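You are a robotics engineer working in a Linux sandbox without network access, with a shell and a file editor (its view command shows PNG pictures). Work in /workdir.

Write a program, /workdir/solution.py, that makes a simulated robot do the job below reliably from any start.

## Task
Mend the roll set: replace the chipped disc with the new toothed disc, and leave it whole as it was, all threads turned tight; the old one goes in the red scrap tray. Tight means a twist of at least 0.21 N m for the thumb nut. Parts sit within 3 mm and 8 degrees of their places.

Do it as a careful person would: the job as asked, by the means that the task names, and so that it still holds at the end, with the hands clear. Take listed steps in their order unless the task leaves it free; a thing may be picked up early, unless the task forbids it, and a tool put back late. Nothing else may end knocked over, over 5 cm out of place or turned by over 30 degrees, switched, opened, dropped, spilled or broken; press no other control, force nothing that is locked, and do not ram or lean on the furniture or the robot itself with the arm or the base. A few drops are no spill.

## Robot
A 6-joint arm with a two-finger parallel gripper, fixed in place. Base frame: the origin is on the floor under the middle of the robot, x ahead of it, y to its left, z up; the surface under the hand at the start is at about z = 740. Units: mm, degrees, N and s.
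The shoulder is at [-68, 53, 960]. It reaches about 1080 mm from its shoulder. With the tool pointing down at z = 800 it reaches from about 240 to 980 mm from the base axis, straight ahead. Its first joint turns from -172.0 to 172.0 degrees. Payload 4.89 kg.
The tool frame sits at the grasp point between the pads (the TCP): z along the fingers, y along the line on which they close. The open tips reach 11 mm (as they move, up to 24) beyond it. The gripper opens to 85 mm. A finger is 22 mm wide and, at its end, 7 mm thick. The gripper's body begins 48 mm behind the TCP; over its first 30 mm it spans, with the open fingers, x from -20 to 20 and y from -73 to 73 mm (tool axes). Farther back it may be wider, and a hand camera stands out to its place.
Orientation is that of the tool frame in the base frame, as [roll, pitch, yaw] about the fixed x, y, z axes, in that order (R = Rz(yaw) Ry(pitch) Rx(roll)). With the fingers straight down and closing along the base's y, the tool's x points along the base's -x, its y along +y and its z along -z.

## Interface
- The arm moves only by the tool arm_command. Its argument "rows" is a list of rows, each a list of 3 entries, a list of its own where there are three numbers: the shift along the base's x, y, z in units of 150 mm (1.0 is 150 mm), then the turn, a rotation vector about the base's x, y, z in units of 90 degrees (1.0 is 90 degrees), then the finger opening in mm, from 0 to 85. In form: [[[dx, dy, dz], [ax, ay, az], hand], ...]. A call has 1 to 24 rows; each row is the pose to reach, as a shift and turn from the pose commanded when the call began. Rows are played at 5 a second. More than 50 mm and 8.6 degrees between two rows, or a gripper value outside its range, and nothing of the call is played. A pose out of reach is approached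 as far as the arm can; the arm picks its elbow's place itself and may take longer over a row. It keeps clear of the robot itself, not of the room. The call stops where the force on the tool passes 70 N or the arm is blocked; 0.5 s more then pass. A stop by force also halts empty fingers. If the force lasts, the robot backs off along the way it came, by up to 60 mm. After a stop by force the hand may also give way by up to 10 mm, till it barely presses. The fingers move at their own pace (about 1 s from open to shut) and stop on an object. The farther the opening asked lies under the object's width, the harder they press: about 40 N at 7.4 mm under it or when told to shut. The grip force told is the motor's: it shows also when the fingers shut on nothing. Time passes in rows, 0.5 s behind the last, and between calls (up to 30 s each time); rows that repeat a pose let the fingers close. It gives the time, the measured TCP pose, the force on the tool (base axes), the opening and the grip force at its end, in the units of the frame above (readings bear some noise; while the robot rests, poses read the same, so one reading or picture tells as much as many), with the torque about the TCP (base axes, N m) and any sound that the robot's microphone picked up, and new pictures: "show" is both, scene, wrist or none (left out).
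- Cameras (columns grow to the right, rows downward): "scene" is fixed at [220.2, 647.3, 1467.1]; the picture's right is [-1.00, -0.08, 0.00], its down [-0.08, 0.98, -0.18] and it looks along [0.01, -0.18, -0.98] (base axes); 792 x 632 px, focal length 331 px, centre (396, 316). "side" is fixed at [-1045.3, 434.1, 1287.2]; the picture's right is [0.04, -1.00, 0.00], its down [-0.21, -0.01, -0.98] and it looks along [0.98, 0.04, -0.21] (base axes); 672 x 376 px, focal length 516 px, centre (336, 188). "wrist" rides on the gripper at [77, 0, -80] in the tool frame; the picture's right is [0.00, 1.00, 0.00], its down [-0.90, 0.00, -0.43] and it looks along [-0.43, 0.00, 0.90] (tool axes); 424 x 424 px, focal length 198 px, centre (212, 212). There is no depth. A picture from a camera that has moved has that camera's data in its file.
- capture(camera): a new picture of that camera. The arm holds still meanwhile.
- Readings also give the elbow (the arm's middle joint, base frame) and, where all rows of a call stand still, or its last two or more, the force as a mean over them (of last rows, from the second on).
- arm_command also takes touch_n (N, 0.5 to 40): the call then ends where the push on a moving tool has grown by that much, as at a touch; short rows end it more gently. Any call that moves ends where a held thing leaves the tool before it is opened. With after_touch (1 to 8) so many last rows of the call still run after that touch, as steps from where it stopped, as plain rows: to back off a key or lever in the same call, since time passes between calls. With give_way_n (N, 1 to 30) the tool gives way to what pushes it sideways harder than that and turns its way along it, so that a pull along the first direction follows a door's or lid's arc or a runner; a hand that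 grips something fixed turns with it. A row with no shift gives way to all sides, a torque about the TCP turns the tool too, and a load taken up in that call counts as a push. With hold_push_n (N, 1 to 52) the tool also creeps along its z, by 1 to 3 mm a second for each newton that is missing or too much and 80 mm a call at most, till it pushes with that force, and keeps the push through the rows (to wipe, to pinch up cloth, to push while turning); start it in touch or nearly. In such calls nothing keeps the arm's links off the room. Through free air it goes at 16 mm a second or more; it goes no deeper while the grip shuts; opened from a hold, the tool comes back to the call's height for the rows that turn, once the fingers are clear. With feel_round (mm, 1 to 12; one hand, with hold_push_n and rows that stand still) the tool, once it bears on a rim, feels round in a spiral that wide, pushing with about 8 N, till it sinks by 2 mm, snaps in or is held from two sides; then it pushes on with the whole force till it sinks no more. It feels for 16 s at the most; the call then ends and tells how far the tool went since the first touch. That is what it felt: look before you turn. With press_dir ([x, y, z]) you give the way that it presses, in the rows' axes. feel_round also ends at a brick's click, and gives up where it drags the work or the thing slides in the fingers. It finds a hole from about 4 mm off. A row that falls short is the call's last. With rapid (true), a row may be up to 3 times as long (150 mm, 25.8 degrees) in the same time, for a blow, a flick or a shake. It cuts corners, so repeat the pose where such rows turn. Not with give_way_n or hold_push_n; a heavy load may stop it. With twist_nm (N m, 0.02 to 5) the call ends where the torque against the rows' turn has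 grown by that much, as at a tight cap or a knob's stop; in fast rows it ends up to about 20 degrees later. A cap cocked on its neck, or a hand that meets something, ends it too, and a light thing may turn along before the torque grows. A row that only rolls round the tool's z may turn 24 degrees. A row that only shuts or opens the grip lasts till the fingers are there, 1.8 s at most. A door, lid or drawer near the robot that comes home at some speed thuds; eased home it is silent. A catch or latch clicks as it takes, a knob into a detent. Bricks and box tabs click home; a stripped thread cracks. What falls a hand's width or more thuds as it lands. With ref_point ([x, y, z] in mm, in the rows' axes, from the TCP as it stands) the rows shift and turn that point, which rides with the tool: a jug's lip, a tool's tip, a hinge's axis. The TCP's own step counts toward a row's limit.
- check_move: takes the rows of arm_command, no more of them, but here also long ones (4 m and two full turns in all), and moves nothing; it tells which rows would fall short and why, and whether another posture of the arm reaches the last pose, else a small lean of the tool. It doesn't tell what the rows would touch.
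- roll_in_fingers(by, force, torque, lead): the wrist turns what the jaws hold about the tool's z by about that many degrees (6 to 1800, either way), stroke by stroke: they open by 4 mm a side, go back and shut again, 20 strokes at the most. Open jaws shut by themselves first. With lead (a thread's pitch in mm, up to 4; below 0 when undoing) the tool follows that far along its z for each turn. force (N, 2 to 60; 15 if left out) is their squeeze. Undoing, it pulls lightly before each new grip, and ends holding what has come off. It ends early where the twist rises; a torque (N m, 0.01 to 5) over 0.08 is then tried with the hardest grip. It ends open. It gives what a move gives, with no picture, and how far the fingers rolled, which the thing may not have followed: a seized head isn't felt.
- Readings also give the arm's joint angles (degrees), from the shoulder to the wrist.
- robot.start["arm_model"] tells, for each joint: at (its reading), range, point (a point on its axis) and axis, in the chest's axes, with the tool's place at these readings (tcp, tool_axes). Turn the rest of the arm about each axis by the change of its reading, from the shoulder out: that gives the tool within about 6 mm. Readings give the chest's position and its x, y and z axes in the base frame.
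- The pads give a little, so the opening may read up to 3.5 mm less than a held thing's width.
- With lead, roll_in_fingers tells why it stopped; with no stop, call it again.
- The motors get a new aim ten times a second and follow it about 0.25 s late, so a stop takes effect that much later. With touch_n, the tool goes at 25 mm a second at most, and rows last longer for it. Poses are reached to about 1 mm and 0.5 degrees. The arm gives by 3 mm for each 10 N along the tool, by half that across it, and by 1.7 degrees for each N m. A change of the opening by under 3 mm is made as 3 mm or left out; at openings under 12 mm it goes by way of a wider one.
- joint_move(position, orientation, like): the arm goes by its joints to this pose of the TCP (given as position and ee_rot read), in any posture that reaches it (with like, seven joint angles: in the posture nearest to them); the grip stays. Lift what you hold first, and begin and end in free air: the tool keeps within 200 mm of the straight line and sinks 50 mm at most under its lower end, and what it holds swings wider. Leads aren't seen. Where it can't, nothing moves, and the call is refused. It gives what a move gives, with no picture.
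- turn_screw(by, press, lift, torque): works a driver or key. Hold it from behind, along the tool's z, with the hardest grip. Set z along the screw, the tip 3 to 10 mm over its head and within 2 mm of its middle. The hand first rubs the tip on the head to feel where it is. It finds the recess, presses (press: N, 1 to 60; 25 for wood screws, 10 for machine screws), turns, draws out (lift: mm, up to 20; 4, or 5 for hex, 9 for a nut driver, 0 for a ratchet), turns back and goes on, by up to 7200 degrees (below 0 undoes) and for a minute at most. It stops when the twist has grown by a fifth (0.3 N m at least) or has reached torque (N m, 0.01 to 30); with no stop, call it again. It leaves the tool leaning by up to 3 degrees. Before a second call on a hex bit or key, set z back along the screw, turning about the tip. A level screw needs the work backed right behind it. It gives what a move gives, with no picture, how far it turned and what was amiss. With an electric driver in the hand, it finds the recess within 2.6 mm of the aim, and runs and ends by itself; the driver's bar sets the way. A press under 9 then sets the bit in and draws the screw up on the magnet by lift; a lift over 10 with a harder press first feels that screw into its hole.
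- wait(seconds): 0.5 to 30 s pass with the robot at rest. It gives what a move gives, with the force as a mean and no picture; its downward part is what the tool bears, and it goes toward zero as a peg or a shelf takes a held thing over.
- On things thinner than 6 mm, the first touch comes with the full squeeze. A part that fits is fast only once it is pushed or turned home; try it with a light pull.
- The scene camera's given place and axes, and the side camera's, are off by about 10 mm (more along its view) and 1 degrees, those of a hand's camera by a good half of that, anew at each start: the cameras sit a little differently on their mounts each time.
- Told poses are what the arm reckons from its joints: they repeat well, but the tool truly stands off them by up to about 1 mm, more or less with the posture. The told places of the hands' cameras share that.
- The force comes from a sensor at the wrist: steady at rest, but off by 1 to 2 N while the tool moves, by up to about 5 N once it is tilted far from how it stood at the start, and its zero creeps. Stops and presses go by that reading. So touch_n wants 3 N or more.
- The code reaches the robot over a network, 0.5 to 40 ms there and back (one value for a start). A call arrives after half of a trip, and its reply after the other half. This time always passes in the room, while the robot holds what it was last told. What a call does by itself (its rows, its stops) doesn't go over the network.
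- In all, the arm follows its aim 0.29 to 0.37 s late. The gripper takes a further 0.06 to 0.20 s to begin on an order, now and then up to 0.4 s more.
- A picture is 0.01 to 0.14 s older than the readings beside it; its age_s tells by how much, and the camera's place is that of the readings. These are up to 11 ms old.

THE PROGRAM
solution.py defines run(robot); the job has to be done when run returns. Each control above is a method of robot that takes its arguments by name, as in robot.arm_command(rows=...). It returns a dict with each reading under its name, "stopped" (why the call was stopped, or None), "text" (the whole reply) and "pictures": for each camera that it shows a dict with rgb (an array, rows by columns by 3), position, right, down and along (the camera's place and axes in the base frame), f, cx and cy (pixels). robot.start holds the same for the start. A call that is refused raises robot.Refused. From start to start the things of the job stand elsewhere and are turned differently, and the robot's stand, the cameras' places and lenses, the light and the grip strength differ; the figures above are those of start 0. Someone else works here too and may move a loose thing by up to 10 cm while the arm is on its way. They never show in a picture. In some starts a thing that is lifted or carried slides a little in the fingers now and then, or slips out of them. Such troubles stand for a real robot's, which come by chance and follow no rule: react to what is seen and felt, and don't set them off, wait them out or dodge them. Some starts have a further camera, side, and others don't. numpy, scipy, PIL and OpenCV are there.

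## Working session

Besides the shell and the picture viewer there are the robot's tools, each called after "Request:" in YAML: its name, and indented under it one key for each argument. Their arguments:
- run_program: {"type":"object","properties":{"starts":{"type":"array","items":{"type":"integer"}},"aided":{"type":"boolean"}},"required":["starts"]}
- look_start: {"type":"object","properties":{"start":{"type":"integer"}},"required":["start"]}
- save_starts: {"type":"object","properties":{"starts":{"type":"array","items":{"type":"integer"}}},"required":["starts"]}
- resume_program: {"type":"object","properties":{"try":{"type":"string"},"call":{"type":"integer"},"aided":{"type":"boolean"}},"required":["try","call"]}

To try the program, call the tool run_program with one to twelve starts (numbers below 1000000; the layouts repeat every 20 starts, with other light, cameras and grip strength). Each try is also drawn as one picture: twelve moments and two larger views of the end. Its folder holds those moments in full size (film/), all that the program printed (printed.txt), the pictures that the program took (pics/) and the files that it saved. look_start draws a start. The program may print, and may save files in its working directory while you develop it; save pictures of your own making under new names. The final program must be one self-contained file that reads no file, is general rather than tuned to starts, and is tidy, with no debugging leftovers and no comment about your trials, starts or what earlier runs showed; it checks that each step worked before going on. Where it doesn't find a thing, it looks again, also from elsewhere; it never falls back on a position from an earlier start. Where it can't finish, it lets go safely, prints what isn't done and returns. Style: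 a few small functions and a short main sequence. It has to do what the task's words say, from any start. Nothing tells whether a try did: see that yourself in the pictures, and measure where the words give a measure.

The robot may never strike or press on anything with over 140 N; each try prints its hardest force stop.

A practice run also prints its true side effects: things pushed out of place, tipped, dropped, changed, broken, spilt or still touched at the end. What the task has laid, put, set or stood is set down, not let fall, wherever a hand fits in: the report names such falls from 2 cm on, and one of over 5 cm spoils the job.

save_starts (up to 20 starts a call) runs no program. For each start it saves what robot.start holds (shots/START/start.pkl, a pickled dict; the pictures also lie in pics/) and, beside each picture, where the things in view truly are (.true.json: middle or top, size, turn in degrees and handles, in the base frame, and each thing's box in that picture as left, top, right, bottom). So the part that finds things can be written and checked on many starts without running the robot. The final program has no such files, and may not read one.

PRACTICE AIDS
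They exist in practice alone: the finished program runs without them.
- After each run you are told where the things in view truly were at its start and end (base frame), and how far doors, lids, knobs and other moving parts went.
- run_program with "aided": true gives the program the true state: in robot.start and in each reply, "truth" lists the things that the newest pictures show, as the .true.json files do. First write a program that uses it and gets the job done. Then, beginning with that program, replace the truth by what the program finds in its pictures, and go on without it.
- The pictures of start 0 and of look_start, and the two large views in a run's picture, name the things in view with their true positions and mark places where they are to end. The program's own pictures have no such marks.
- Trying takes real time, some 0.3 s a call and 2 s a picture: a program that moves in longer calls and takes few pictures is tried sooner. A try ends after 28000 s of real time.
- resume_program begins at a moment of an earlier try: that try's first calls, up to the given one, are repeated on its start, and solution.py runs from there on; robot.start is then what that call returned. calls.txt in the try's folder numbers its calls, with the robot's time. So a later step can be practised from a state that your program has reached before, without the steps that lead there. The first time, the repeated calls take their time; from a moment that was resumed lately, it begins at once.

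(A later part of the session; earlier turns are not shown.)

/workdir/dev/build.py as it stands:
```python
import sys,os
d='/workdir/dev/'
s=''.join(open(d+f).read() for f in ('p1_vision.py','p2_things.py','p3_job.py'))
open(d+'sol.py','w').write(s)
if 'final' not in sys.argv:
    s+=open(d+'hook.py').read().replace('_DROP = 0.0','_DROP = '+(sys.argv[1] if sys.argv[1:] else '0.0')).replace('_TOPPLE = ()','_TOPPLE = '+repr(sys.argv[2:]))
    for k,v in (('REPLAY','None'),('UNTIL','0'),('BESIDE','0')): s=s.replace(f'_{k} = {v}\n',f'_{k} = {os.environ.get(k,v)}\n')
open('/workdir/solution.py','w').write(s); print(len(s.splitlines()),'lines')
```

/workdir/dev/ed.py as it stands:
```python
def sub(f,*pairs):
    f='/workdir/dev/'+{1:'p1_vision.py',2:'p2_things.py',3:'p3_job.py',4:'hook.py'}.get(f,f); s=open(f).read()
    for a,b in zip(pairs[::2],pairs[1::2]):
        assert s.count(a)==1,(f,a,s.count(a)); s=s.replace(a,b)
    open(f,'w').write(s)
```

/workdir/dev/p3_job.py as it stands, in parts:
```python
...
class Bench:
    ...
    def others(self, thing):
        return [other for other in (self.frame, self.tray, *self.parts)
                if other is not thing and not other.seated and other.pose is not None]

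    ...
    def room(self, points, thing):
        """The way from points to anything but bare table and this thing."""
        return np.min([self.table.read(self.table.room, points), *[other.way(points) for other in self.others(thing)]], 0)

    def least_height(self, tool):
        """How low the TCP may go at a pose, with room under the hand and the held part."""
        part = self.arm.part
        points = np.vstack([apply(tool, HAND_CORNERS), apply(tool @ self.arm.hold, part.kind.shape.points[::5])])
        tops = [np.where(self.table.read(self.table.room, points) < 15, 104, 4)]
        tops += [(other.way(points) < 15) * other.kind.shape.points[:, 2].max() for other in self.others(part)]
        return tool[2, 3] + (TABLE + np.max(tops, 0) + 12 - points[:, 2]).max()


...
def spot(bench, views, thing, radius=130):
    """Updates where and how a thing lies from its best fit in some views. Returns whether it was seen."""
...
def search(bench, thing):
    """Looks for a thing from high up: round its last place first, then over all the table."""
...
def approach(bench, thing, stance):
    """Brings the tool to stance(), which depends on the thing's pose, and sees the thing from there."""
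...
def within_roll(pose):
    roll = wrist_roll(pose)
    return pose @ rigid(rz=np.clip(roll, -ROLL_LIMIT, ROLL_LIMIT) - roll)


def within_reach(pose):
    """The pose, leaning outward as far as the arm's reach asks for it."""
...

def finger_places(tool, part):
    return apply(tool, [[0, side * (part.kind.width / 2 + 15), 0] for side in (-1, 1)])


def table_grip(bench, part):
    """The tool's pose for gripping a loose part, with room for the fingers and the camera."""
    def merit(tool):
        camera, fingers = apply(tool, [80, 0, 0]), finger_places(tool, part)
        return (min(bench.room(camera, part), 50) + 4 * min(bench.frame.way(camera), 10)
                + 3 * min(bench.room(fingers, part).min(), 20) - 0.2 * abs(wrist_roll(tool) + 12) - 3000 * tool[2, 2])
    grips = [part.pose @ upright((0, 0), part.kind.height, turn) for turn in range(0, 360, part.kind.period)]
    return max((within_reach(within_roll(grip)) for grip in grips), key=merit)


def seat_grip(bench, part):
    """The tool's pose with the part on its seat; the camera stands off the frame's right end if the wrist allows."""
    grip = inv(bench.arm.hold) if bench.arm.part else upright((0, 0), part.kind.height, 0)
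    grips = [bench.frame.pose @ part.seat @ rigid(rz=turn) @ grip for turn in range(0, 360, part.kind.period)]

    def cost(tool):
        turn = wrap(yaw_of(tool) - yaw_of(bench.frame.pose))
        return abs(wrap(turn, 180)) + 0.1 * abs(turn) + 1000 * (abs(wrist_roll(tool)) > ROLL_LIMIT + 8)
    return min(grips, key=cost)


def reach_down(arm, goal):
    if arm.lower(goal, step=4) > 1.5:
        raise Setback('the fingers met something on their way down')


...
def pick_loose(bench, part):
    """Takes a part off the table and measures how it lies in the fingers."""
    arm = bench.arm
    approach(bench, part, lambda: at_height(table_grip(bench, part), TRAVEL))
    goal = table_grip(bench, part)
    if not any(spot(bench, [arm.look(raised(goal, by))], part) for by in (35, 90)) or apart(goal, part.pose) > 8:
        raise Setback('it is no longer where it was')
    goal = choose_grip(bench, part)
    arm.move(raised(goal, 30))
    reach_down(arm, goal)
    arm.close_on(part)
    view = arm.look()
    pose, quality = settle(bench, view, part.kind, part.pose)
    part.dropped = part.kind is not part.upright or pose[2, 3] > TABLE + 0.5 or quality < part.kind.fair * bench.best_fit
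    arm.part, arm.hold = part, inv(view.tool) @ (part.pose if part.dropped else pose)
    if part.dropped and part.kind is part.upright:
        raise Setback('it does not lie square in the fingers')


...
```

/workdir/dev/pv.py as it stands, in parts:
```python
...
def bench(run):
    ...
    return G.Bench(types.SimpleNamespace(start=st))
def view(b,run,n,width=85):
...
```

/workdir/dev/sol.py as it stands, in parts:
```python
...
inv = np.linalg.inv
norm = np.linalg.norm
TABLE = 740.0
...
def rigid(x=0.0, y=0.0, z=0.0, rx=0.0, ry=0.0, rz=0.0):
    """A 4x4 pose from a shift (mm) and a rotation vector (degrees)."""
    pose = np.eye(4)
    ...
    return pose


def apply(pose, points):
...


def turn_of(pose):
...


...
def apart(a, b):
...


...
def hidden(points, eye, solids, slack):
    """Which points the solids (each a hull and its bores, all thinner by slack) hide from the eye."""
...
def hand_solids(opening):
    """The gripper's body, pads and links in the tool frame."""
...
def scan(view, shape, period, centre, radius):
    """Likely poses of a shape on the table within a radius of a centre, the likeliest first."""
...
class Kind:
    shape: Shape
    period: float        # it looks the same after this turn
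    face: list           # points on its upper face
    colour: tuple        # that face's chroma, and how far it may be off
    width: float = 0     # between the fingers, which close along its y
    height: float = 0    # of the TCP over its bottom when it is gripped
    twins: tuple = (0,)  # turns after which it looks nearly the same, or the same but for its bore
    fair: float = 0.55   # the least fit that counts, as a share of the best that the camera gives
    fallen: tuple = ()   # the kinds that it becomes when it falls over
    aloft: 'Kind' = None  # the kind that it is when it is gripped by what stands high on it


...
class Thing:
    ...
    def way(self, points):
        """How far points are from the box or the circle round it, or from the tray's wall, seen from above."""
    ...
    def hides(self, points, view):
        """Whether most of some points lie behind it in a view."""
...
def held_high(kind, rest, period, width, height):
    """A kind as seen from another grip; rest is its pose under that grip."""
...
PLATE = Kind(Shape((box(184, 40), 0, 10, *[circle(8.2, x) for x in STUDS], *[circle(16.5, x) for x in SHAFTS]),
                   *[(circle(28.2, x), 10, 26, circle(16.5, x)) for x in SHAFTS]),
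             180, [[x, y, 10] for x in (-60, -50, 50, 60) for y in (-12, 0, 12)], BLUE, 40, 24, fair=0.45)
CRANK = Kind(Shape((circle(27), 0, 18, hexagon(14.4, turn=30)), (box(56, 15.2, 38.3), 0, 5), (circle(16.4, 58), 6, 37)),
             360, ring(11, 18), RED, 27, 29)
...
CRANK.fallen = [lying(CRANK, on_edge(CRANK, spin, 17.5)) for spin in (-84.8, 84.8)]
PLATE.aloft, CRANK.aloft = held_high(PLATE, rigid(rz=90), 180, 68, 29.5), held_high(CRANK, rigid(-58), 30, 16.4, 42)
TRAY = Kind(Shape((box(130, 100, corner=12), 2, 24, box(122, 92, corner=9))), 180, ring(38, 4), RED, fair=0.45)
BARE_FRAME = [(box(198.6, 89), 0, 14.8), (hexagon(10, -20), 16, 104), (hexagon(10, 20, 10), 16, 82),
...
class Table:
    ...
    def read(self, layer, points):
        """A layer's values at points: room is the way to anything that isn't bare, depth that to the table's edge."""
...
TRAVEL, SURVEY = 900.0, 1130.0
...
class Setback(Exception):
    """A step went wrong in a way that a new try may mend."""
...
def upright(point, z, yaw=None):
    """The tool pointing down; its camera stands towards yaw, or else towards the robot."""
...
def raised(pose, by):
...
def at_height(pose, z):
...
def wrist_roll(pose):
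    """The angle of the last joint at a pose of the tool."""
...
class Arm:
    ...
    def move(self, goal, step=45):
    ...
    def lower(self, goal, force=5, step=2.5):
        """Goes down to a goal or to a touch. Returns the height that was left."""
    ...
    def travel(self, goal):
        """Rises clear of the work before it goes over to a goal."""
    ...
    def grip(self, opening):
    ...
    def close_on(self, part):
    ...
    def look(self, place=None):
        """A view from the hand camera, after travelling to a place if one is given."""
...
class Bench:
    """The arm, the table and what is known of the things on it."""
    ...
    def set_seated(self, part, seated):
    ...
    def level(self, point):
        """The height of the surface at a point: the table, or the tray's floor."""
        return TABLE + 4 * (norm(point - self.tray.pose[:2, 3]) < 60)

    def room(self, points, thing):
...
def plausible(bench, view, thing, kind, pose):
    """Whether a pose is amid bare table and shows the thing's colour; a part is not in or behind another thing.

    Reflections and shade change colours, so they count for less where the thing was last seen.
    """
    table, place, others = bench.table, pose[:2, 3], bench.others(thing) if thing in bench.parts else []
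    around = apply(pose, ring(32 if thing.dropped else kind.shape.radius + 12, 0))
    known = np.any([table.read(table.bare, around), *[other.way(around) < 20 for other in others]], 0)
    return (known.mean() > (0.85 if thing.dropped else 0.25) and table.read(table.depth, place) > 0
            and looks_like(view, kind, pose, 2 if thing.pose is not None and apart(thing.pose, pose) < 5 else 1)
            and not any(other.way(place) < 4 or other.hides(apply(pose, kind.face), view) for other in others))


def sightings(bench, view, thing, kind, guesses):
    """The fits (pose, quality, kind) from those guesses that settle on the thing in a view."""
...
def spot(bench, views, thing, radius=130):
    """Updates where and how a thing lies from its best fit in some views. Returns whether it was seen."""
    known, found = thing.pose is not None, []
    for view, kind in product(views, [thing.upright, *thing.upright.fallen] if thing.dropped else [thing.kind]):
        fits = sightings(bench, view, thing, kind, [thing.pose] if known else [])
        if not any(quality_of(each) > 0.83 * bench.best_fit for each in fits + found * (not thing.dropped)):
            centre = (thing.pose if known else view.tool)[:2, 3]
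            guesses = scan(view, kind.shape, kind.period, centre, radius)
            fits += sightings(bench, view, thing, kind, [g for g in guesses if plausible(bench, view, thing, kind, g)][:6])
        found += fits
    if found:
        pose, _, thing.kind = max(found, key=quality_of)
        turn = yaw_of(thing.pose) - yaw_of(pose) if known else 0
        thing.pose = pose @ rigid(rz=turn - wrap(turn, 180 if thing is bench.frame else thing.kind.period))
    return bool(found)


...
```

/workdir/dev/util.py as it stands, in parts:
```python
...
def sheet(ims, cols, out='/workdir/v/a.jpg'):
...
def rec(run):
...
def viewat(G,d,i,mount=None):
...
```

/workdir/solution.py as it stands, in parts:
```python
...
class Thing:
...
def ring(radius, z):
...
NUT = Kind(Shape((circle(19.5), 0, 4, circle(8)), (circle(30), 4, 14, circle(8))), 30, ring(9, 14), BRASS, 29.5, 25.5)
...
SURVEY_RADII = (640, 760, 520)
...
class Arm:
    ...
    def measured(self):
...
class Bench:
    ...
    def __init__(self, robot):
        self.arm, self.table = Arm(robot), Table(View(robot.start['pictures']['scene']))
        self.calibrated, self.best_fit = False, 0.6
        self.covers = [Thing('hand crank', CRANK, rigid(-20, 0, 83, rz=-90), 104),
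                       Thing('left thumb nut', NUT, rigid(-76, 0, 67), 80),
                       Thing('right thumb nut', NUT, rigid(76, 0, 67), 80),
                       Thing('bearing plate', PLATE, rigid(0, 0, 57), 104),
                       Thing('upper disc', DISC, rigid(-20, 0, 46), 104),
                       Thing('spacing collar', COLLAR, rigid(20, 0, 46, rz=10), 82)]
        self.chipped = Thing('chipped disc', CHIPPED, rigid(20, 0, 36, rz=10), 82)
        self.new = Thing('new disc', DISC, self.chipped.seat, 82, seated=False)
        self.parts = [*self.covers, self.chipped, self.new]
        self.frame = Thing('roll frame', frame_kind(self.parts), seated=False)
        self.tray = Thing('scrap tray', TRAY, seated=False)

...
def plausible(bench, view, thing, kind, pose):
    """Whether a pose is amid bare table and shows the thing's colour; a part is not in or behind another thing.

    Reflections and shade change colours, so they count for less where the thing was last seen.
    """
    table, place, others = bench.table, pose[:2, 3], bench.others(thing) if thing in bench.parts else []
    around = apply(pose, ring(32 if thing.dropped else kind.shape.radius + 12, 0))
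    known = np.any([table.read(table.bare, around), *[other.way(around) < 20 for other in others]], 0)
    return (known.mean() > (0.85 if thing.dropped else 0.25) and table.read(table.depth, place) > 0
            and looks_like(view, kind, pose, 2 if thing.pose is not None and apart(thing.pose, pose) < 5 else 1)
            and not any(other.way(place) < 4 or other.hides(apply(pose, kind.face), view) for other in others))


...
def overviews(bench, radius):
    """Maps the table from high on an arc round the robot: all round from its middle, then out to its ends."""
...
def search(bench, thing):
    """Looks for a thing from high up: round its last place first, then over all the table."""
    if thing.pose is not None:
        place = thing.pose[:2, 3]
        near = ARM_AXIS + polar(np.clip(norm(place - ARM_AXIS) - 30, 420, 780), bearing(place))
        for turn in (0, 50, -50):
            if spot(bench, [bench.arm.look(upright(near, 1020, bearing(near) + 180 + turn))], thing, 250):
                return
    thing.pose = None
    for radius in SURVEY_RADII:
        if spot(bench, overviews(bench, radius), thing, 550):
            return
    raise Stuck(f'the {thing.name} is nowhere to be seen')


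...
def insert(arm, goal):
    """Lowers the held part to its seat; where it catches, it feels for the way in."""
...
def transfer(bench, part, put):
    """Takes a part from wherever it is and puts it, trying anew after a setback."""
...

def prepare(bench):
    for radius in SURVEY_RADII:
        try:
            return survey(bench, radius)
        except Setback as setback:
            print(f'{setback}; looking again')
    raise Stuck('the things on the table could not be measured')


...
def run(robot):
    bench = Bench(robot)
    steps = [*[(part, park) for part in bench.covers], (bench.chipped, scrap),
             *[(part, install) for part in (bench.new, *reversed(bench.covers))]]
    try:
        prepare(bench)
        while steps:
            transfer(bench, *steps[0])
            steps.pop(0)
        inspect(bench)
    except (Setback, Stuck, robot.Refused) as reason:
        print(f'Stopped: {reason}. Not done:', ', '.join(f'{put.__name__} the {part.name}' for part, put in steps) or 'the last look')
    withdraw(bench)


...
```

View /workdir/runs/032_start603/film.png

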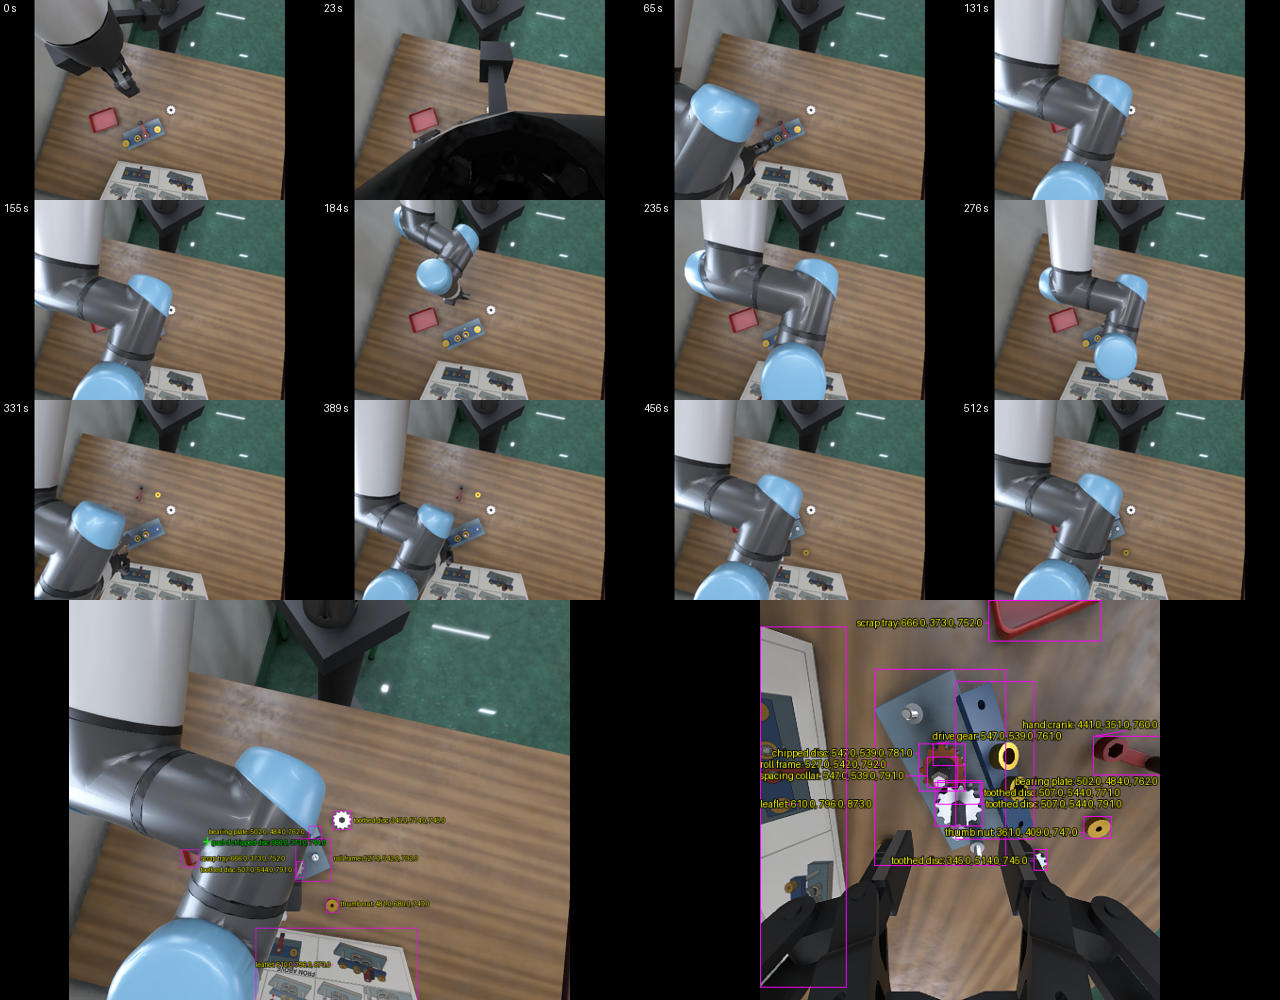

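```bash
cd /workdir/dev; sed -n '1,103p;178,330p' p1_vision.py
```

```text
"""Mends the roll set: replaces its chipped disc with the new one.

The hand camera finds each thing by fitting a model of its edges to the pictures. The crank, the thumb nuts, the
bearing plate, the upper disc and the collar come off and are parked on the table. The chipped disc goes into the
scrap tray. The new disc and the parked parts go on in reverse order, and the nuts are turned to a measured twist.

Lengths are in mm and angles in degrees. A pose is a 4x4 matrix, in the base frame unless said otherwise.
"""
from contextlib import suppress
from dataclasses import dataclass
from itertools import product

import cv2
import numpy as np
from scipy import ndimage
from scipy.spatial import ConvexHull
from scipy.spatial.transform import Rotation

inv = np.linalg.inv
norm = np.linalg.norm

TABLE = 740.0
ARM_AXIS = np.array([60.0, 0.0])
FLAT = (0, 1, 5)


# ---------------------------------------------------------------- geometry

def rigid(x=0.0, y=0.0, z=0.0, rx=0.0, ry=0.0, rz=0.0):
    """A 4x4 pose from a shift (mm) and a rotation vector (degrees)."""
    pose = np.eye(4)
    pose[:3, :3] = cv2.Rodrigues(np.radians([rx, ry, rz]))[0]
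    pose[:3, 3] = x, y, z
    return pose


def apply(pose, points):
    return np.asarray(points, float) @ pose[:3, :3].T + pose[:3, 3]


def turn_of(pose):
    return Rotation.from_matrix(pose[:3, :3]).as_rotvec(degrees=True)


def yaw_of(pose):
    return np.degrees(np.arctan2(pose[1, 0], pose[0, 0]))


def wrap(angle, period=360):
    return (angle + period / 2) % period - period / 2


def apart(a, b):
    return norm(a[:2, 3] - b[:2, 3])


def polar(radius, degrees):
    angle = np.radians(degrees)
    return np.stack([radius * np.cos(angle), radius * np.sin(angle)], -1)


def circle(diameter, x=0):
    return polar(diameter / 2, np.arange(0, 360, 10)) + [x, 0]


def hexagon(flats, x=0, turn=0):
    return polar(flats / 3 ** 0.5, np.arange(30, 390, 60) + turn) + [x, 0]


def box(length, width, x=0, corner=0):
    corners = np.array([[1, 1], [-1, 1], [-1, -1], [1, -1]]) * [length / 2 - corner, width / 2 - corner] + [x, 0]
    if not corner:
        return corners
    return np.vstack([c + polar(corner, np.arange(0, 91, 30) + 90 * i) for i, c in enumerate(corners)])


def trace(a, b, normal=(0, 0, 0)):
    """Rows of point, direction and normal, about 1.2 mm apart on a line. A sharp edge has no normal."""
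    count = max(1, round(norm(b - a) / 1.2))
    return [[a + (b - a) * (i + 0.5) / count, (b - a) / norm(b - a), normal] for i in range(count)]


def rim(outline, z):
    corners = np.c_[outline, np.full(len(outline), z)]
    return [row for a, b in zip(corners, np.roll(corners, -1, 0)) for row in trace(a, b)]


def flanks(outline, low, high):
    """Lines along a prism's wall; each shows as an edge where it is seen in profile."""
    normals = outline - outline.mean(0)
    return [row for corner, normal in zip(outline, normals)
            for row in trace(np.append(corner, low), np.append(corner, high), np.append(normal / norm(normal), 0))]


def solid(corners):
    """The planes that bound the convex hull of some corners."""
    return np.unique(ConvexHull(corners).equations.round(5), axis=0)


def column(outline, low, high):
    return solid([[x, y, z] for x, y in outline for z in (low, high)])


class View:
    """A picture, the camera's pose and the solids that stand in its way."""

    def __init__(self, picture, balance=1):
        self.rgb = (picture['rgb'] * balance).astype(np.float32)
        self.focal, self.centre = picture['f'], np.array([picture['cx'], picture['cy']]) - 0.5
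        self.camera = np.eye(4)
        self.camera[:3] = np.transpose([picture[key] for key in ('right', 'down', 'along', 'position')])
        self.tool, self.screens = None, []

    def project(self, points, shift=np.eye(4)):
        local = apply(inv(self.camera @ shift), points)
        return self.centre + self.focal * local[..., :2] / np.maximum(local[..., 2:], 1)

    def sees(self, points, margin=0.5):
        pixels = self.project(points)
        seen = ((pixels > 4) & (pixels < np.array(self.rgb.shape[1::-1]) - 5)).all(-1)
        for pose, solids in self.screens:
            seen[seen] = ~hidden(apply(inv(pose), points[seen]), apply(inv(pose), self.camera[:3, 3]), solids, -margin)
        return seen

    def colours(self, pixels):
        x, y = np.moveaxis(pixels.astype(np.float32), -1, 0)
        return cv2.remap(self.rgb, x, y, cv2.INTER_CUBIC, borderMode=cv2.BORDER_REPLICATE).clip(0)

    def flat(self, grid, z):
        """The picture as it falls on a grid of (x, y) at one height."""
        return self.colours(self.project(np.dstack([grid, np.full(grid.shape[:2], z)])))

    def sees_flat(self, grid, z):
        return self.sees(np.dstack([grid, np.full(grid.shape[:2], z)]), 4)


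def match_edges(view, shape, pose, reach):
    """Pairs the visible edge points with the sharpest colour step up to reach pixels across them.

    Returns the points, the steps' pixels, the ways across and how distinct each step is (0 to 1).
    """
    seen = shape.shown(apply(inv(pose), view.camera[:3, 3]), view.sees(apply(pose, shape.points)))
    points = shape.points[seen]
    if not len(points):
        return points, np.zeros((0, 2)), np.zeros((0, 2)), np.zeros(0)
    pixels = view.project(apply(pose, points))
    along = view.project(apply(pose, points + 0.5 * shape.directions[seen])) - pixels
    along /= norm(along, axis=1, keepdims=True) + 1e-9
    across = along[:, ::-1] * [1, -1]
    steps = np.arange(-reach - 0.5, reach + 0.6, 0.5)
    line = pixels[:, None] + steps[:, None] * across[:, None]

    def slope(way):
        return norm(view.colours(line + 0.6 * way[:, None]) - view.colours(line - 0.6 * way[:, None]), axis=2)
    sharp = slope(across)
    peak = (sharp[:, 1:-1] >= sharp[:, :-2]) & (sharp[:, 1:-1] > sharp[:, 2:])
    contrast = ((sharp - slope(along)).clip(0) / (4 + 0.08 * view.colours(line).mean(2)))[:, 1:-1] * peak
    rows, best = np.arange(len(points)), (contrast * np.exp(-2 * (steps[1:-1] / reach) ** 2)).argmax(1)
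    before, at, after = (sharp[rows, best + i] for i in range(3))
    offset = steps[best + 1] + (0.25 * (after - before) / np.maximum(2 * at - before - after, 1e-3)).clip(-0.5, 0.5)
    return points, pixels + offset[:, None] * across, across, 1 - 1 / (1 + contrast[rows, best] ** 2)


def adjust(pose, views, matches, spread, free, cameras=False):
    """Moves a pose about its free axes, and the cameras if asked, so that matched edges meet.

    Returns the pose and the share of edge points that then lie on a distinct edge.
    """
    weights = np.concatenate([match[3] for match in matches])
    if len(weights) < 30:
        return pose, 0.0
    axes = np.eye(12)[[*free, *(range(6, 12) if cameras else ())]]

    def misses(change):
        moved, shift = pose @ rigid(*change[:6]), rigid(*change[6:])
        return np.concatenate([((view.project(apply(moved, points), shift) - found) * across).sum(1)
                               for view, (points, found, across, _) in zip(views, matches)])
    change = np.zeros(12)
    miss = misses(change)
    slopes = np.array([misses(0.01 * axis) - miss for axis in axes]) / 0.01
    for _ in range(6):
        trusted = slopes * weights / (1 + (miss / spread) ** 2)
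        change -= np.linalg.solve(trusted @ slopes.T + 0.02 * np.eye(len(axes)), trusted @ miss) @ axes
        miss = misses(change)
    for view in views:
        view.camera = view.camera @ rigid(*change[6:])
    return pose @ rigid(*change[:6]), float(np.mean(weights * (abs(miss) < 0.8)))


def fit(shape, pose, views, free=FLAT, reaches=(4, 3, 2, 1.5, 1.5), cameras=False):
    """Settles a shape on its edges in the views. Returns the pose and how well it fits (0 to 1)."""
    for reach in reaches:
        matches = [match_edges(view, shape, pose, reach) for view in views]
        pose, quality = adjust(pose, views, matches, 0.3 * reach, free, cameras)
    return pose, quality


def quality_of(result):
    return result[1]


def bore_yaw(view, centre):
    """The direction of a hexagonal bore's flats, from the edges round the centre of its rim."""
    axis = np.arange(-11, 11.1, 0.5)
    grid = np.dstack(np.meshgrid(axis, axis))
    along_y, along_x = np.gradient(view.flat(grid + centre[:2], centre[2]).mean(2))
    slope = (along_x + 1j * along_y)[norm(grid, axis=2) < 10.5]
    return np.degrees(np.angle((slope ** 6 / (abs(slope) ** 5 + 1e-6)).sum())) / 6


def edge_field(image, seen):
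    """The edges of an image as two channels: their doubled angle, with a length of up to 1."""
    image = cv2.GaussianBlur(image, (0, 0), 0.7)
    slope = (cv2.Sobel(image, -1, 1, 0) + 1j * cv2.Sobel(image, -1, 0, 1)) / 8
    field = seen * (slope ** 2).sum(2) / ((abs(slope) ** 2).sum(2) + (3 + 0.05 * image.mean(2)) ** 2)
    return np.dstack([field.real, field.imag]).astype(np.float32)


def edge_pattern(points, directions, half):
    """What edge_field shows for edge points, given in pixels from the middle of a square."""
    pattern = np.zeros((2 * half + 1, 2 * half + 1), complex)
    x, y = (points.T + half).round().astype(int)
    np.add.at(pattern, (y, x), 1j * directions[:, 0] - directions[:, 1])
    pattern = ndimage.gaussian_filter(pattern, 0.9)
    pattern = pattern ** 2 / (abs(pattern) + 1e-9)
    return np.dstack([pattern.real, pattern.imag]).astype(np.float32)


def scan(view, shape, period, centre, radius):
    """Likely poses of a shape on the table within a radius of a centre, the likeliest first."""
    step = max((view.camera[2, 3] - TABLE) / view.focal, shape.radius / 35, 0.9)
    half, reach = int(shape.radius / step) + 3, int(radius / step)
    axis = step * np.arange(-reach - half, reach + half + 1)
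    grid = np.dstack(np.meshgrid(axis, axis)) + centre
    top, heights = shape.top, shape.points[:, 2]
    layers = [top & (heights // 5 == band) for band in np.unique(heights // 5)]
    layers = [(rows, TABLE + heights[rows].mean()) for rows in layers if rows.sum() > 0.05 * top.sum()]
    fields = [edge_field(view.flat(grid, z), view.sees_flat(grid, z)) for _, z in layers]
    yaws = np.arange(0, period, np.degrees(1.8 * step / shape.radius))
    scores = np.zeros((len(yaws), 2 * reach + 1, 2 * reach + 1), np.float32)
    for score, yaw in zip(scores, yaws):
        turn = rigid(rz=yaw)
        for (rows, _), field in zip(layers, fields):
            pattern = edge_pattern(apply(turn, shape.points[rows])[:, :2] / step, apply(turn, shape.directions[rows]), half)
            score += cv2.matchTemplate(field, pattern, cv2.TM_CCORR)
    best = scores.max(0)
    peaks = np.argwhere((best == ndimage.maximum_filter(best, 7)) & (best > 0.2 * best.max()))
    peaks = sorted(peaks, key=lambda peak: -best[tuple(peak)])[:250]
    return [rigid(*grid[y + half, x + half], TABLE, rz=yaws[scores[:, y, x].argmax()]) for y, x in peaks]
```

```bash
cd /workdir/dev; grep -n "SETBACK\|PIC\|> search" ../runs/032_start606/log.txt | sed -n '28,46p' | cut -c1-110 | tr '\n' ';'; grep -B3 "SETBACK park it slipped" ../runs/032_start606/log.txt | tail -4 | cut -c1-200
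```

```text
226: 323.2 #131   !! SETBACK park it slipped from the fingers;231: 327.9 #135   PIC 134;234: 329.0 #137   PIC 136;240: 335.1 #140    PIC 139;247: 335.1 #140    > search left thumb nut;249: 338.7 #142     PIC 141;257: 342.7 #144     PIC 143;265: 347.9 #146     PIC 145;273: 353.6 #148     PIC 147;275: 357.9 #150     PIC 149;277: 360.5 #152     PIC 151;279: 364.2 #154     PIC 153;281: 368.8 #156     PIC 155;283: 372.4 #158     PIC 157;285: 376.1 #160     PIC 159;287: 379.5 #162     PIC 161;325: 397.7 #164     PIC 163;327: 401.9 #166     PIC 165;329: 404.5 #168     PIC 167; 320.9 #130   . 3 {'touch_n': 25} [313.8, 418.0, 850.3] [179.8, -0.1, 22.9] F [-0.3, -1.0, -0.4] T 0.01 w 30.1 41.0 j7 -160.0 
 320.9 #130  > park left thumb nut
 323.2 #131   . 9  [424.6, 490.4, 804.3] [179.9, 0.0, 20.9] F [-0.3, -0.5, 0.8] T 0.01 w 19.2 0.1 j7 -160.1 stopped in row 9: the held thing left the tool; the commanded pose is now the measured one h
 323.2 #131   !! SETBACK park it slipped from the fingers
```

```bash
cd /workdir/dev; cat > t60.py <<'EOF'
from util import *
import sol as G
d=rec('032_start606')
sheet([d['calls'][i][2]['pictures']['wrist']['rgb'][:,:,::-1] for i in (134,139,141,143)],4)
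EOF
python3 t60.py
```

```text
(no output)
```

View /workdir/v/a.jpg

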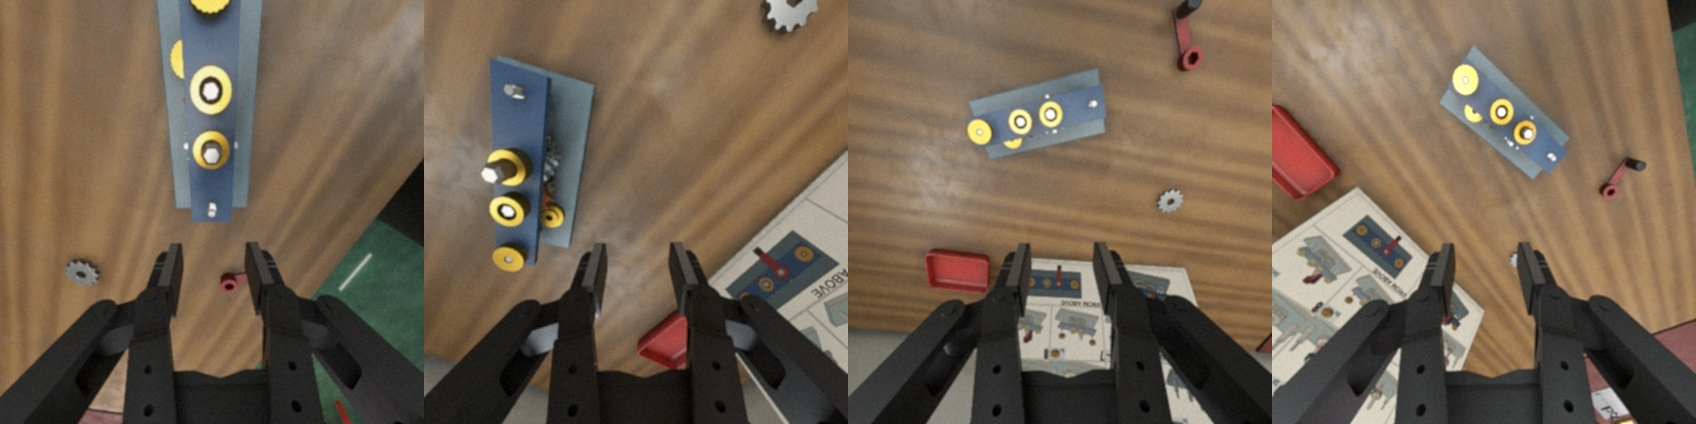

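```bash
cd /workdir/dev; cat > e62.py <<'EOF'
from ed import sub
sub(2, '''    aloft: 'Kind' = None  # the kind that it is when it is gripped by what stands high on it
''', '''    aloft: tuple = ()    # the kinds that it is when it is gripped by what stands high on it
''', '''PLATE.aloft, CRANK.aloft = held_high(PLATE, rigid(rz=90), 180, 68, 29.5), held_high(CRANK, rigid(-58), 30, 16.4, 42)
''', '''PLATE.aloft = [held_high(PLATE, rigid(rz=90), 180, 68, 29.5)]
CRANK.aloft = [held_high(CRANK, rigid(-58), 30, 16.4, 42)]
''')
s=open('p3_job.py').read()
a=s.index('def finger_places'); b=s.index('def seat_grip')
sub(3, s[a:b], '''def table_grip(bench, part):
    """The best grip on a loose part with room for the hand: the tool's pose, and the part's kind and pose in that grip."""
    def merit(grip):
        tool, kind, _ = grip
        camera, fingers = apply(tool, [80, 0, 0]), apply(tool, [[0, side * (kind.width / 2 + 15), 0] for side in (-1, 1)])
        return (min(bench.room(camera, part), 50) + 4 * min(bench.frame.way(camera), 10)
                + 3 * min(bench.room(fingers, part).min(), 20) - 0.2 * abs(wrist_roll(tool) + 12) - 3000 * tool[2, 2]
                - 400 * bench.fouls(tool, kind.width + 12, part) - 200 * (kind is not part.kind))
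    ways = [(part.kind, part.pose), *[(kind, part.pose @ inv(kind.shape.rest)) for kind in part.kind.aloft]]
    return max(((within_reach(within_roll(pose @ upright((0, 0), kind.height, turn))), kind, pose)
                for kind, pose in ways for turn in range(0, 360, kind.period)), key=merit)


''')
s=open('p3_job.py').read()
a=s.index('def reach_down'); b=s.index('    arm.close_on(part)\n    view = arm.look()')
sub(3, s[a:b], '''def reach_down(arm, goal, leeway=1.5):
    """Lines up with a goal, from high up if the hand has to turn, and goes down to it feeling for obstacles."""
    if norm(turn_of(inv(arm.aim) @ goal)) > 20:
        arm.travel(at_height(goal, TRAVEL))
    arm.move(at_height(goal, arm.aim[2, 3]))
    if arm.lower(goal, step=4) > leeway:
        raise Setback('the fingers met something on their way down')


def look_closely(bench, part):
    """Sees a loose part from above, and again from just over its grip."""
    approach(bench, part, lambda: at_height(table_grip(bench, part)[0], TRAVEL))
    (goal, kind, _), seen = table_grip(bench, part), part.pose
    bench.arm.opening = kind.width + 12
    for height in 35, 90:
        reach_down(bench.arm, raised(goal, height))
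        if spot(bench, [bench.arm.look()], part) and apart(seen, part.pose) < 8:
            return
    raise Setback('it is no longer where it was')


def pick_loose(bench, part):
    """Takes a part off the table and measures how it lies in the fingers."""
    arm = bench.arm
    look_closely(bench, part)
    goal, part.kind, part.pose = table_grip(bench, part)
    arm.opening = part.kind.width + 12
    reach_down(arm, goal, 12 if part.kind in part.upright.aloft else 1.5)
''')
sub(3, '''    def least_height(self, tool):''', '''    def fouls(self, tool, opening, part):
        """Whether anything but the part lies in the open hand's way down to a pose."""
        points = [apply(other.pose, np.vstack([other.kind.shape.points[::4], other.kind.face])) for other in self.others(part)]
        return hidden(apply(inv(tool), np.vstack(points)), np.array([0, 0, 1e5]), hand_solids(opening), -2.5).any()

    def least_height(self, tool):''')
EOF
python3 e62.py; grep -n "reach_down" -B2 p3_job.py | sed -n 1,60p; python3 - <<'EOF'
import glob,re
# real slips in hook logs: time since the grip closed, and where
for f in sorted(glob.glob('/workdir/runs/*/log.txt')):
    L=open(f).read().split('\n'); forced=False
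    for i,l in enumerate(L):
        if 'SETBACK' in l and 'slipped' in l and 'SETBACK' not in L[i-1]:
            ctx=' '.join(L[max(0,i-4):i])
            if 'DROP' in ctx or 'BESIDE' in ctx or 'TOPPLE' in ctx: continue
            j=i-1
            while j>0 and not re.search(r'\. 1  \[',L[j]) or (j>=i-1): j-=1
            print(f.split('/')[-2], l.split('SETBACK')[1][:14], 'dt %.1f'%(float(l[:6])-float(L[j][:6])), re.search(r'\[([^\]]*)\]',L[i-1])[1] if '[' in L[i-1] else '')
EOF
```

```text
255-
256-
257:def reach_down(arm, goal, leeway=1.5):
--
270-    bench.arm.opening = kind.width + 12
271-    for height in 35, 90:
272:        reach_down(bench.arm, raised(goal, height))
--
282-    goal, part.kind, part.pose = table_grip(bench, part)
283-    arm.opening = part.kind.width + 12
284:    reach_down(arm, goal, 12 if part.kind in part.upright.aloft else 1.5)
--
301-        goal = goal @ rigid(rz=ROLL_LIMIT - wrist_roll(goal))
302-    arm.travel(raised(goal, 22))
303:    reach_down(arm, goal)
--
382-        return
383-    arm.travel(raised(grip, 40))
384:    reach_down(arm, grip)
013_start11  pick_seated i dt 2.3 608.9, 443.3, 834.7
014_start14  park it slipp dt 6.8 469.8, 189.7, 899.9
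014_start14  park it slipp dt 4.7 363.4, 507.8, 900.8
014_start5  park it slipp dt 8.0 100.1, 459.8, 783.7
014_start5  install it sl dt 1.7 290.7, 430.5, 869.7
017_start27  install it sl dt 4.2 428.0, 435.7, 799.6
018_start28  park it slipp dt 3.5 507.5, 522.9, 885.0
018_start38  park it slipp dt 9.3 400.0, 369.6, 781.5
018_start38  pick_seated i dt 1.8 599.9, 445.6, 825.0
018_start38  pick_seated i dt 1.6 600.3, 446.0, 819.2
018_start40  install it sl dt 3.2 443.5, 377.4, 880.4
020_start6  install it sl dt 1.3 274.8, 655.5, 869.1
021_start43  install it sl dt 1.6 180.6, 530.2, 781.2
021_start44  install it sl dt 4.6 276.8, 603.0, 801.0
021_start44  install it sl dt 2.2 269.9, 709.8, 785.0
021_start47  park it slipp dt 7.6 438.3, 511.6, 856.3
021_start49  park it slipp dt 9.5 269.9, 419.8, 801.2
021_start49  scrap it slip dt 5.2 641.5, 388.6, 879.0
021_start55  park it slipp dt 8.9 140.3, 580.1, 780.2
022_start42  park it slipp dt 7.3 99.3, 700.3, 780.0
022_start47  install it sl dt 1.6 357.8, 465.9, 879.4
027_start511  park it slipp dt 7.2 589.9, 260.3, 779.0
027_start513  install it sl dt 3.1 460.2, 680.7, 792.4
027_start513  install it sl dt 5.2 461.2, 536.1, 900.1
030_start606  scrap it slip dt 4.5 447.9, 398.7, 879.0
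030_start606  install it sl dt 6.2 468.0, 324.0, 882.1
030_start606  stand_up it s dt 1.7 416.7, 307.7, 882.1
031_start606  scrap it slip dt 4.5 447.9, 398.7, 879.0
031_start606  install it sl dt 6.2 468.0, 324.0, 882.1
031_start606  stand_up it s dt 1.7 416.7, 307.7, 882.1
032_start606  park it slipp dt 8.2 424.6, 490.4, 804.3
```

```bash
cd /workdir/dev; cat > e63.py <<'EOF'
from ed import sub
sub(1, '''def scan(view, shape, period, centre, radius):
    """Likely poses of a shape on the table within a radius of a centre, the likeliest first."""
    step = max((view.camera[2, 3] - TABLE) / view.focal''', '''def scan(view, shape, period, centre, radius, level):
    """Likely poses of a shape on a level within a radius of a centre, the likeliest first."""
    step = max((view.camera[2, 3] - level) / view.focal''',
 '(rows, TABLE + heights[rows].mean())', '(rows, level + heights[rows].mean())',
 'x + half], TABLE, rz=', 'x + half], level, rz=',
 'TABLE = 740.0\n', 'TABLE = 740.0\nBASE = TABLE + 16\n')
sub(3, '''        """The height of the surface at a point: the table, or the tray's floor."""
        return TABLE + 4 * (norm(point - self.tray.pose[:2, 3]) < 60)
''', '''        """The height of the surface at a point: the frame's base, the table or the tray's floor."""
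        return BASE if self.frame.way(point) == 0 else TABLE + 4 * (norm(point - self.tray.pose[:2, 3]) < 60)
''', '''a part is not in or behind another thing.''', '''a part is not in or behind another thing.''',
'''            and not any(other.way(place) < 4 or other.hides(apply(pose, kind.face), view) for other in others))
''', '''            and [other for other in others if other.way(place) < 4] == ([bench.frame] if pose[2, 3] == BASE else [])
            and not any(other.hides(apply(pose, kind.face), view) for other in others))
''', '''            centre = (thing.pose if known else view.tool)[:2, 3]
            guesses = scan(view, kind.shape, kind.period, centre, radius)
            fits += sightings(bench, view, thing, kind, [g for g in guesses if plausible(bench, view, thing, kind, g)][:6])
''', '''            areas = [((thing.pose if known else view.tool)[:2, 3], radius, TABLE)]
            for area in areas + ([(bench.frame.pose[:2, 3], 105, BASE)] if thing.dropped else []):
                guesses = [g for g in scan(view, kind.shape, kind.period, *area) if plausible(bench, view, thing, kind, g)]
                fits += sightings(bench, view, thing, kind, guesses[:6])
''')
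EOF
cp p1_vision.py p1.A; cp p3_job.py p3.A; python3 e63.py; python3 build.py; cat > t61.py <<'EOF'
# false sightings on the frame's base in recorded views
from util import *
import sol as G, types, re, time
for run in sys.argv[1:]:
    d=rec(run); b=G.Bench(types.SimpleNamespace(start=d['start']))
    L=open(f'/workdir/runs/{run}/log.txt').read().split('\n')
    m=[l for l in L if '= calibrate' in l][0]; fr=np.array(re.search(r'frame \[([^\]]*)\]',m)[1].split(),float)
    b.frame.pose=G.rigid(*fr); b.best_fit=float(m.split()[-1]); b.calibrated=True; b.tray.pose=G.rigid(5000,0,740)
    b.table.depth[:]=100; b.table.bare[:]=True
    P={p.name:p for p in b.parts}; todo=[]; cur=None
    for l in L:
        t=l[12:].strip()
        if t.startswith('> park') or t.startswith('> scrap'): b.set_seated(P[t.split(' ',2)[2]],False)
        if t.startswith('> install'): cur=P[t.split(' ',2)[2]]
        if t.startswith('= insert'): b.set_seated(cur,True)
        if t.startswith('PIC'):
            i=int(t.split()[1]); mine=d['calls'][i][2].get('mine')
            if i>33 and mine and not mine['part'] and G.apart(mine['tool'],b.frame.pose)<230 and mine['tool'][2,3]>880: todo.append((i,[p.seated for p in b.parts]))
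    out=[]
    for i,seated in todo[::2]:
        for p,s in zip(b.parts,seated): b.set_seated(p,s)
        v=viewat(G,d,i)
        for name in ('hand crank','left thumb nut','upper disc','spacing collar','chipped disc'):
            p=P[name]
            if p.seated: continue
            p.dropped=True
            for k,kind in enumerate([p.upright,*p.upright.fallen]):
                gs=[g for g in G.scan(v,kind.shape,kind.period,b.frame.pose[:2,3],105,G.BASE) if G.plausible(b,v,p,kind,g)]
                for pose,q,_ in G.sightings(b,v,p,kind,gs[:6]): out.append(f'{i} {name} K{k} rel {q/b.best_fit:.2f} {np.round((G.inv(b.frame.pose)@pose)[:3,3])}')
    print(run,len(todo[::2]),'views'); print(*out,sep='\n')
EOF
(python3 t61.py 030_start606 > /tmp/a.txt 2>&1 & python3 t61.py 027_start513 > /tmp/b.txt 2>&1; wait); cat /tmp/a.txt /tmp/b.txt | cut -c1-100 | head -70
```

```text
1359 lines
030_start606 18 views
174 spacing collar K1 rel 1.04 [-85.  32.  16.]
186 spacing collar K1 rel 0.92 [-53. -27.  16.]
190 spacing collar K0 rel 0.59 [67. -3. 16.]
253 left thumb nut K1 rel 0.71 [-94.   5.  16.]
027_start513 16 views
174 spacing collar K1 rel 0.87 [-58.  -4.  16.]
174 spacing collar K1 rel 0.87 [-60.  11.  16.]
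211 spacing collar K1 rel 0.83 [30. 16. 16.]
```

```bash
cd /workdir/dev; cat > e64.py <<'EOF'
from ed import sub
sub(3, '''    """Whether a pose is amid bare table and shows the thing's colour; a part is not in or behind another thing.

    Reflections and shade change colours, so they count for less where the thing was last seen.
    """
''', '''    """Whether a pose is amid bare table or flat on the frame's base, and shows the thing's colour.

    A part is not in or behind another thing. Reflections and shade change colours, so they count for less where the
    thing was last seen.
    """
''', '''    around = apply(pose, ring(32 if''', '''    beneath = [bench.frame] if pose[2, 3] > BASE - 0.5 and abs(kind.shape.rest[2, 2]) > 0.5 else []
    around = apply(pose, ring(32 if''',
'''== ([bench.frame] if pose[2, 3] == BASE else [])''', '== beneath',
'''    thing.pose = None
    for radius in SURVEY_RADII:
        if spot(bench, overviews(bench, radius), thing, 550):
            return
''', '''    last, thing.pose = thing.pose, None
    for radius in SURVEY_RADII:
        if spot(bench, overviews(bench, radius), thing, 550):
            return
    thing.pose = last
''', '''def prepare(bench):''', '''def work(bench, steps):
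    """Does the steps and strikes them off. A nut that has fallen under the plate is left until that is off."""
    while steps:
        part, put = steps[0]
        try:
            transfer(bench, part, put)
        except Stuck as reason:
            if part.upright is not NUT or part.seated or bench.arm.part or put is not park or not bench.plate.seated:
                raise
            print(f'{reason}; it will be looked for once the plate is off')
            steps.insert(steps.index((bench.chipped, scrap)) + 1, (part, put))
        steps.pop(0)


def prepare(bench):''', '''        while steps:
            transfer(bench, *steps[0])
            steps.pop(0)
        inspect''', '''        work(bench, steps)
        inspect''',
'''        self.covers = [Thing('hand crank\'''', '''        self.plate = Thing('bearing plate', PLATE, rigid(0, 0, 57), 104)
        self.covers = [Thing('hand crank\'''',
'''                       Thing('bearing plate', PLATE, rigid(0, 0, 57), 104),
''', '''                       self.plate,
''')
EOF
python3 e64.py; grep -n "> transfer hand crank" ../runs/032_start606/log.txt | cut -c1-60; REPLAY="('032_start606',NN)" python3 build.py; n=$(grep "> transfer hand crank" ../runs/032_start606/log.txt | head -1 | sed 's/.*#\([0-9]*\).*/\1/'); REPLAY="('032_start606',$n)" python3 build.py; cat >> ../solution.py <<'EOF'
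_work = work
def work(bench, steps):
    arm = bench.arm; arm.reading = arm.robot.wait(seconds=0.5); arm.aim = arm.measured()
    crank, nut = bench.covers[:2]
    bench.set_seated(crank, False); crank.pose = rigid(133, 439, TABLE, rz=-12)
    bench.set_seated(nut, False); nut.pose, nut.dropped = rigid(424.6, 490.4, TABLE), True
    steps.pop(0); _work(bench, steps)
EOF
```

```text
62:  79.1 #27  > transfer hand crank
1375 lines
1375 lines
```

Request:
resume_program:
  try: "032_start606"
  call: 132

```text
start 606: the program crashed; ended at 324 s after 0 calls; force stops 0; side effects: none; picture: runs/033_start606/film.png
truly, at the start (base frame, mm): roll frame middle [384.0, 387.0, 792.0], turned -25.0 degrees; drive gear middle [366.0, 395.0, 761.0], turned -25.0 degrees; drive gear middle [402.0, 378.0, 761.0], turned -15.0 degrees; toothed disc middle [366.0, 395.0, 771.0], turned -25.0 degrees; toothed disc middle [275.0, 656.0, 745.0], turned 87.0 degrees; toothed disc middle [366.0, 395.0, 791.0], turned -25.0 degrees; bearing plate middle [384.0, 387.0, 810.0], turned -25.0 degrees; hand crank middle [354.0, 370.0, 842.0], turned -25.0 degrees; thumb nut middle [315.0, 419.0, 814.0], turned -25.0 degrees; thumb nut middle [453.0, 355.0, 814.0], turned -25.0 degrees; chipped disc middle [402.0, 378.0, 781.0], turned -15.0 degrees; red scrap tray top [728.0, 518.0, 744.0], turned -48.0 degrees
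truly, at the end (base frame, mm): roll frame middle [384.0, 387.0, 792.0], turned -25.0 degrees; drive gear middle [402.0, 378.0, 761.0], turned -16.0 degrees; toothed disc middle [366.0, 395.0, 771.0], turned -25.0 degrees; spacing collar middle [402.0, 378.0, 771.0], turned -16.0 degrees; toothed disc middle [275.0, 656.0, 745.0], turned 87.0 degrees; bearing plate middle [384.0, 387.0, 810.0], turned -25.0 degrees; hand crank middle [156.0, 434.0, 760.0], turned -12.0 degrees; thumb nut middle [437.0, 384.0, 763.0], turned 20.0 degrees; thumb nut middle [453.0, 355.0, 814.0], turned -25.0 degrees; chipped disc middle [402.0, 378.0, 781.0], turned -15.0 degrees; red scrap tray top [728.0, 518.0, 744.0], turned -48.0 degrees; leaflet middle [537.0, 769.0, 873.0], turned -43.0 degrees; scrap tray middle [728.0, 518.0, 752.0], turned -48.0 degrees
Traceback (most recent call last):
  File "solution.py", line 1347, in run
    t0 = _time.process_time(); _RNG = np.random.default_rng(int(robot.start['pictures']['wrist']['rgb'].sum()) + 1)
                                                                ~~~~~~~~~~~~~~~~~~~~~~~^^^^^^^^^
KeyError: 'wrist'
```

```bash
cd /workdir/dev; for f in hook.py ../solution.py; do sed -i "s/int(robot.start\['pictures'\]\['wrist'\]\['rgb'\].sum()) + 1/1 if _REPLAY else int(robot.start['pictures']['wrist']['rgb'].sum()) + 1/" $f; done; grep -c "1 if _REPLAY" hook.py ../solution.py
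```

```text
hook.py:1
../solution.py:1
```

Request:
resume_program:
  try: "032_start606"
  call: 132

```text
start 606: the program ran to its end; ended at 1218 s after 434 calls; force stops 0; side effects: none; picture: runs/034_start606/film.png
truly, at the start (base frame, mm): roll frame middle [384.0, 387.0, 792.0], turned -25.0 degrees; drive gear middle [366.0, 395.0, 761.0], turned -25.0 degrees; drive gear middle [402.0, 378.0, 761.0], turned -15.0 degrees; toothed disc middle [366.0, 395.0, 771.0], turned -25.0 degrees; toothed disc middle [275.0, 656.0, 745.0], turned 87.0 degrees; toothed disc middle [366.0, 395.0, 791.0], turned -25.0 degrees; bearing plate middle [384.0, 387.0, 810.0], turned -25.0 degrees; hand crank middle [354.0, 370.0, 842.0], turned -25.0 degrees; thumb nut middle [315.0, 419.0, 814.0], turned -25.0 degrees; thumb nut middle [453.0, 355.0, 814.0], turned -25.0 degrees; chipped disc middle [402.0, 378.0, 781.0], turned -15.0 degrees; red scrap tray top [728.0, 518.0, 744.0], turned -48.0 degrees
truly, at the end (base frame, mm): roll frame middle [384.0, 386.0, 792.0], turned -25.0 degrees; drive gear middle [402.0, 378.0, 761.0], turned -16.0 degrees; toothed disc middle [366.0, 395.0, 771.0], turned -25.0 degrees; spacing collar middle [402.0, 378.0, 771.0], turned -16.0 degrees; spacing collar middle [366.0, 395.0, 781.0], turned -25.0 degrees; toothed disc middle [275.0, 656.0, 745.0], turned 87.0 degrees; toothed disc middle [541.0, 460.0, 745.0], turned -136.0 degrees; spacing collar middle [241.0, 511.0, 745.0], turned -111.0 degrees; bearing plate middle [581.0, 199.0, 753.0], turned -159.0 degrees; hand crank middle [156.0, 434.0, 760.0], turned -12.0 degrees; thumb nut middle [436.0, 383.0, 763.0], turned 20.0 degrees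; thumb nut middle [442.0, 500.0, 747.0], turned -81.0 degrees; chipped disc middle [728.0, 518.0, 749.0], turned -143.0 degrees; red scrap tray top [728.0, 518.0, 744.0], turned -48.0 degrees; scrap tray middle [728.0, 518.0, 752.0], turned -48.0 degrees; leaflet middle [537.0, 769.0, 873.0], turned -43.0 degrees
left thumb nut: the fingers met something on their way down; trying again
left thumb nut: the fingers met something on their way down; trying again
left thumb nut: the fingers met something on their way down; trying again
left thumb nut: the fingers met something on their way down; trying again
left thumb nut: the fingers met something on their way down; trying again
left thumb nut: the fingers met something on their way down; trying again
left thumb nut: the fingers met something on their way down; trying again
left thumb nut: the fingers met something on their way down; trying again
left thumb nut: the fingers met something on their way down; trying again
left thumb nut: the fingers met something on their way down; trying again
left thumb nut: the fingers met something on their way down; trying again
left thumb nut: the fingers met something on their way down; trying again
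left thumb nut: the fingers met something on their way down; trying again
left thumb nut: the fingers met something on their way down; trying again
the left thumb nut could not be moved; it will be looked for once the plate is off
left thumb nut: the fingers met something on their way down; trying again
left thumb nut: the fingers met something on their way down; trying again
left thumb nut: the fingers met something on their way down; trying again
left thumb nut: the fingers met something on their way down; trying again
left thumb nut: the fingers met something on their way down; trying again
left thumb nut: the fingers met something on their way down; trying again
left thumb nut: the fingers met something on their way down; trying again
left thumb nut: the fingers met something on their way down; trying again
left thumb nut: the fingers met something on their way down; trying again
left thumb nut: the fingers met something on their way down; trying again
left thumb nut: the fingers met something on their way down; trying again
left thumb nut: the fingers met something on their way down; trying again
left thumb nut: the fingers met something on their way down; trying again
left thumb nut: the fingers met something on their way down; trying again
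Stopped: the left thumb nut could not be moved. Not done: park the left thumb nut, install the new disc, install the spacing collar, install the upper disc, install the bearing plate, install the right thumb nut, install the left thumb nut, install the hand crank
end t 1217.8 cpu 156
```

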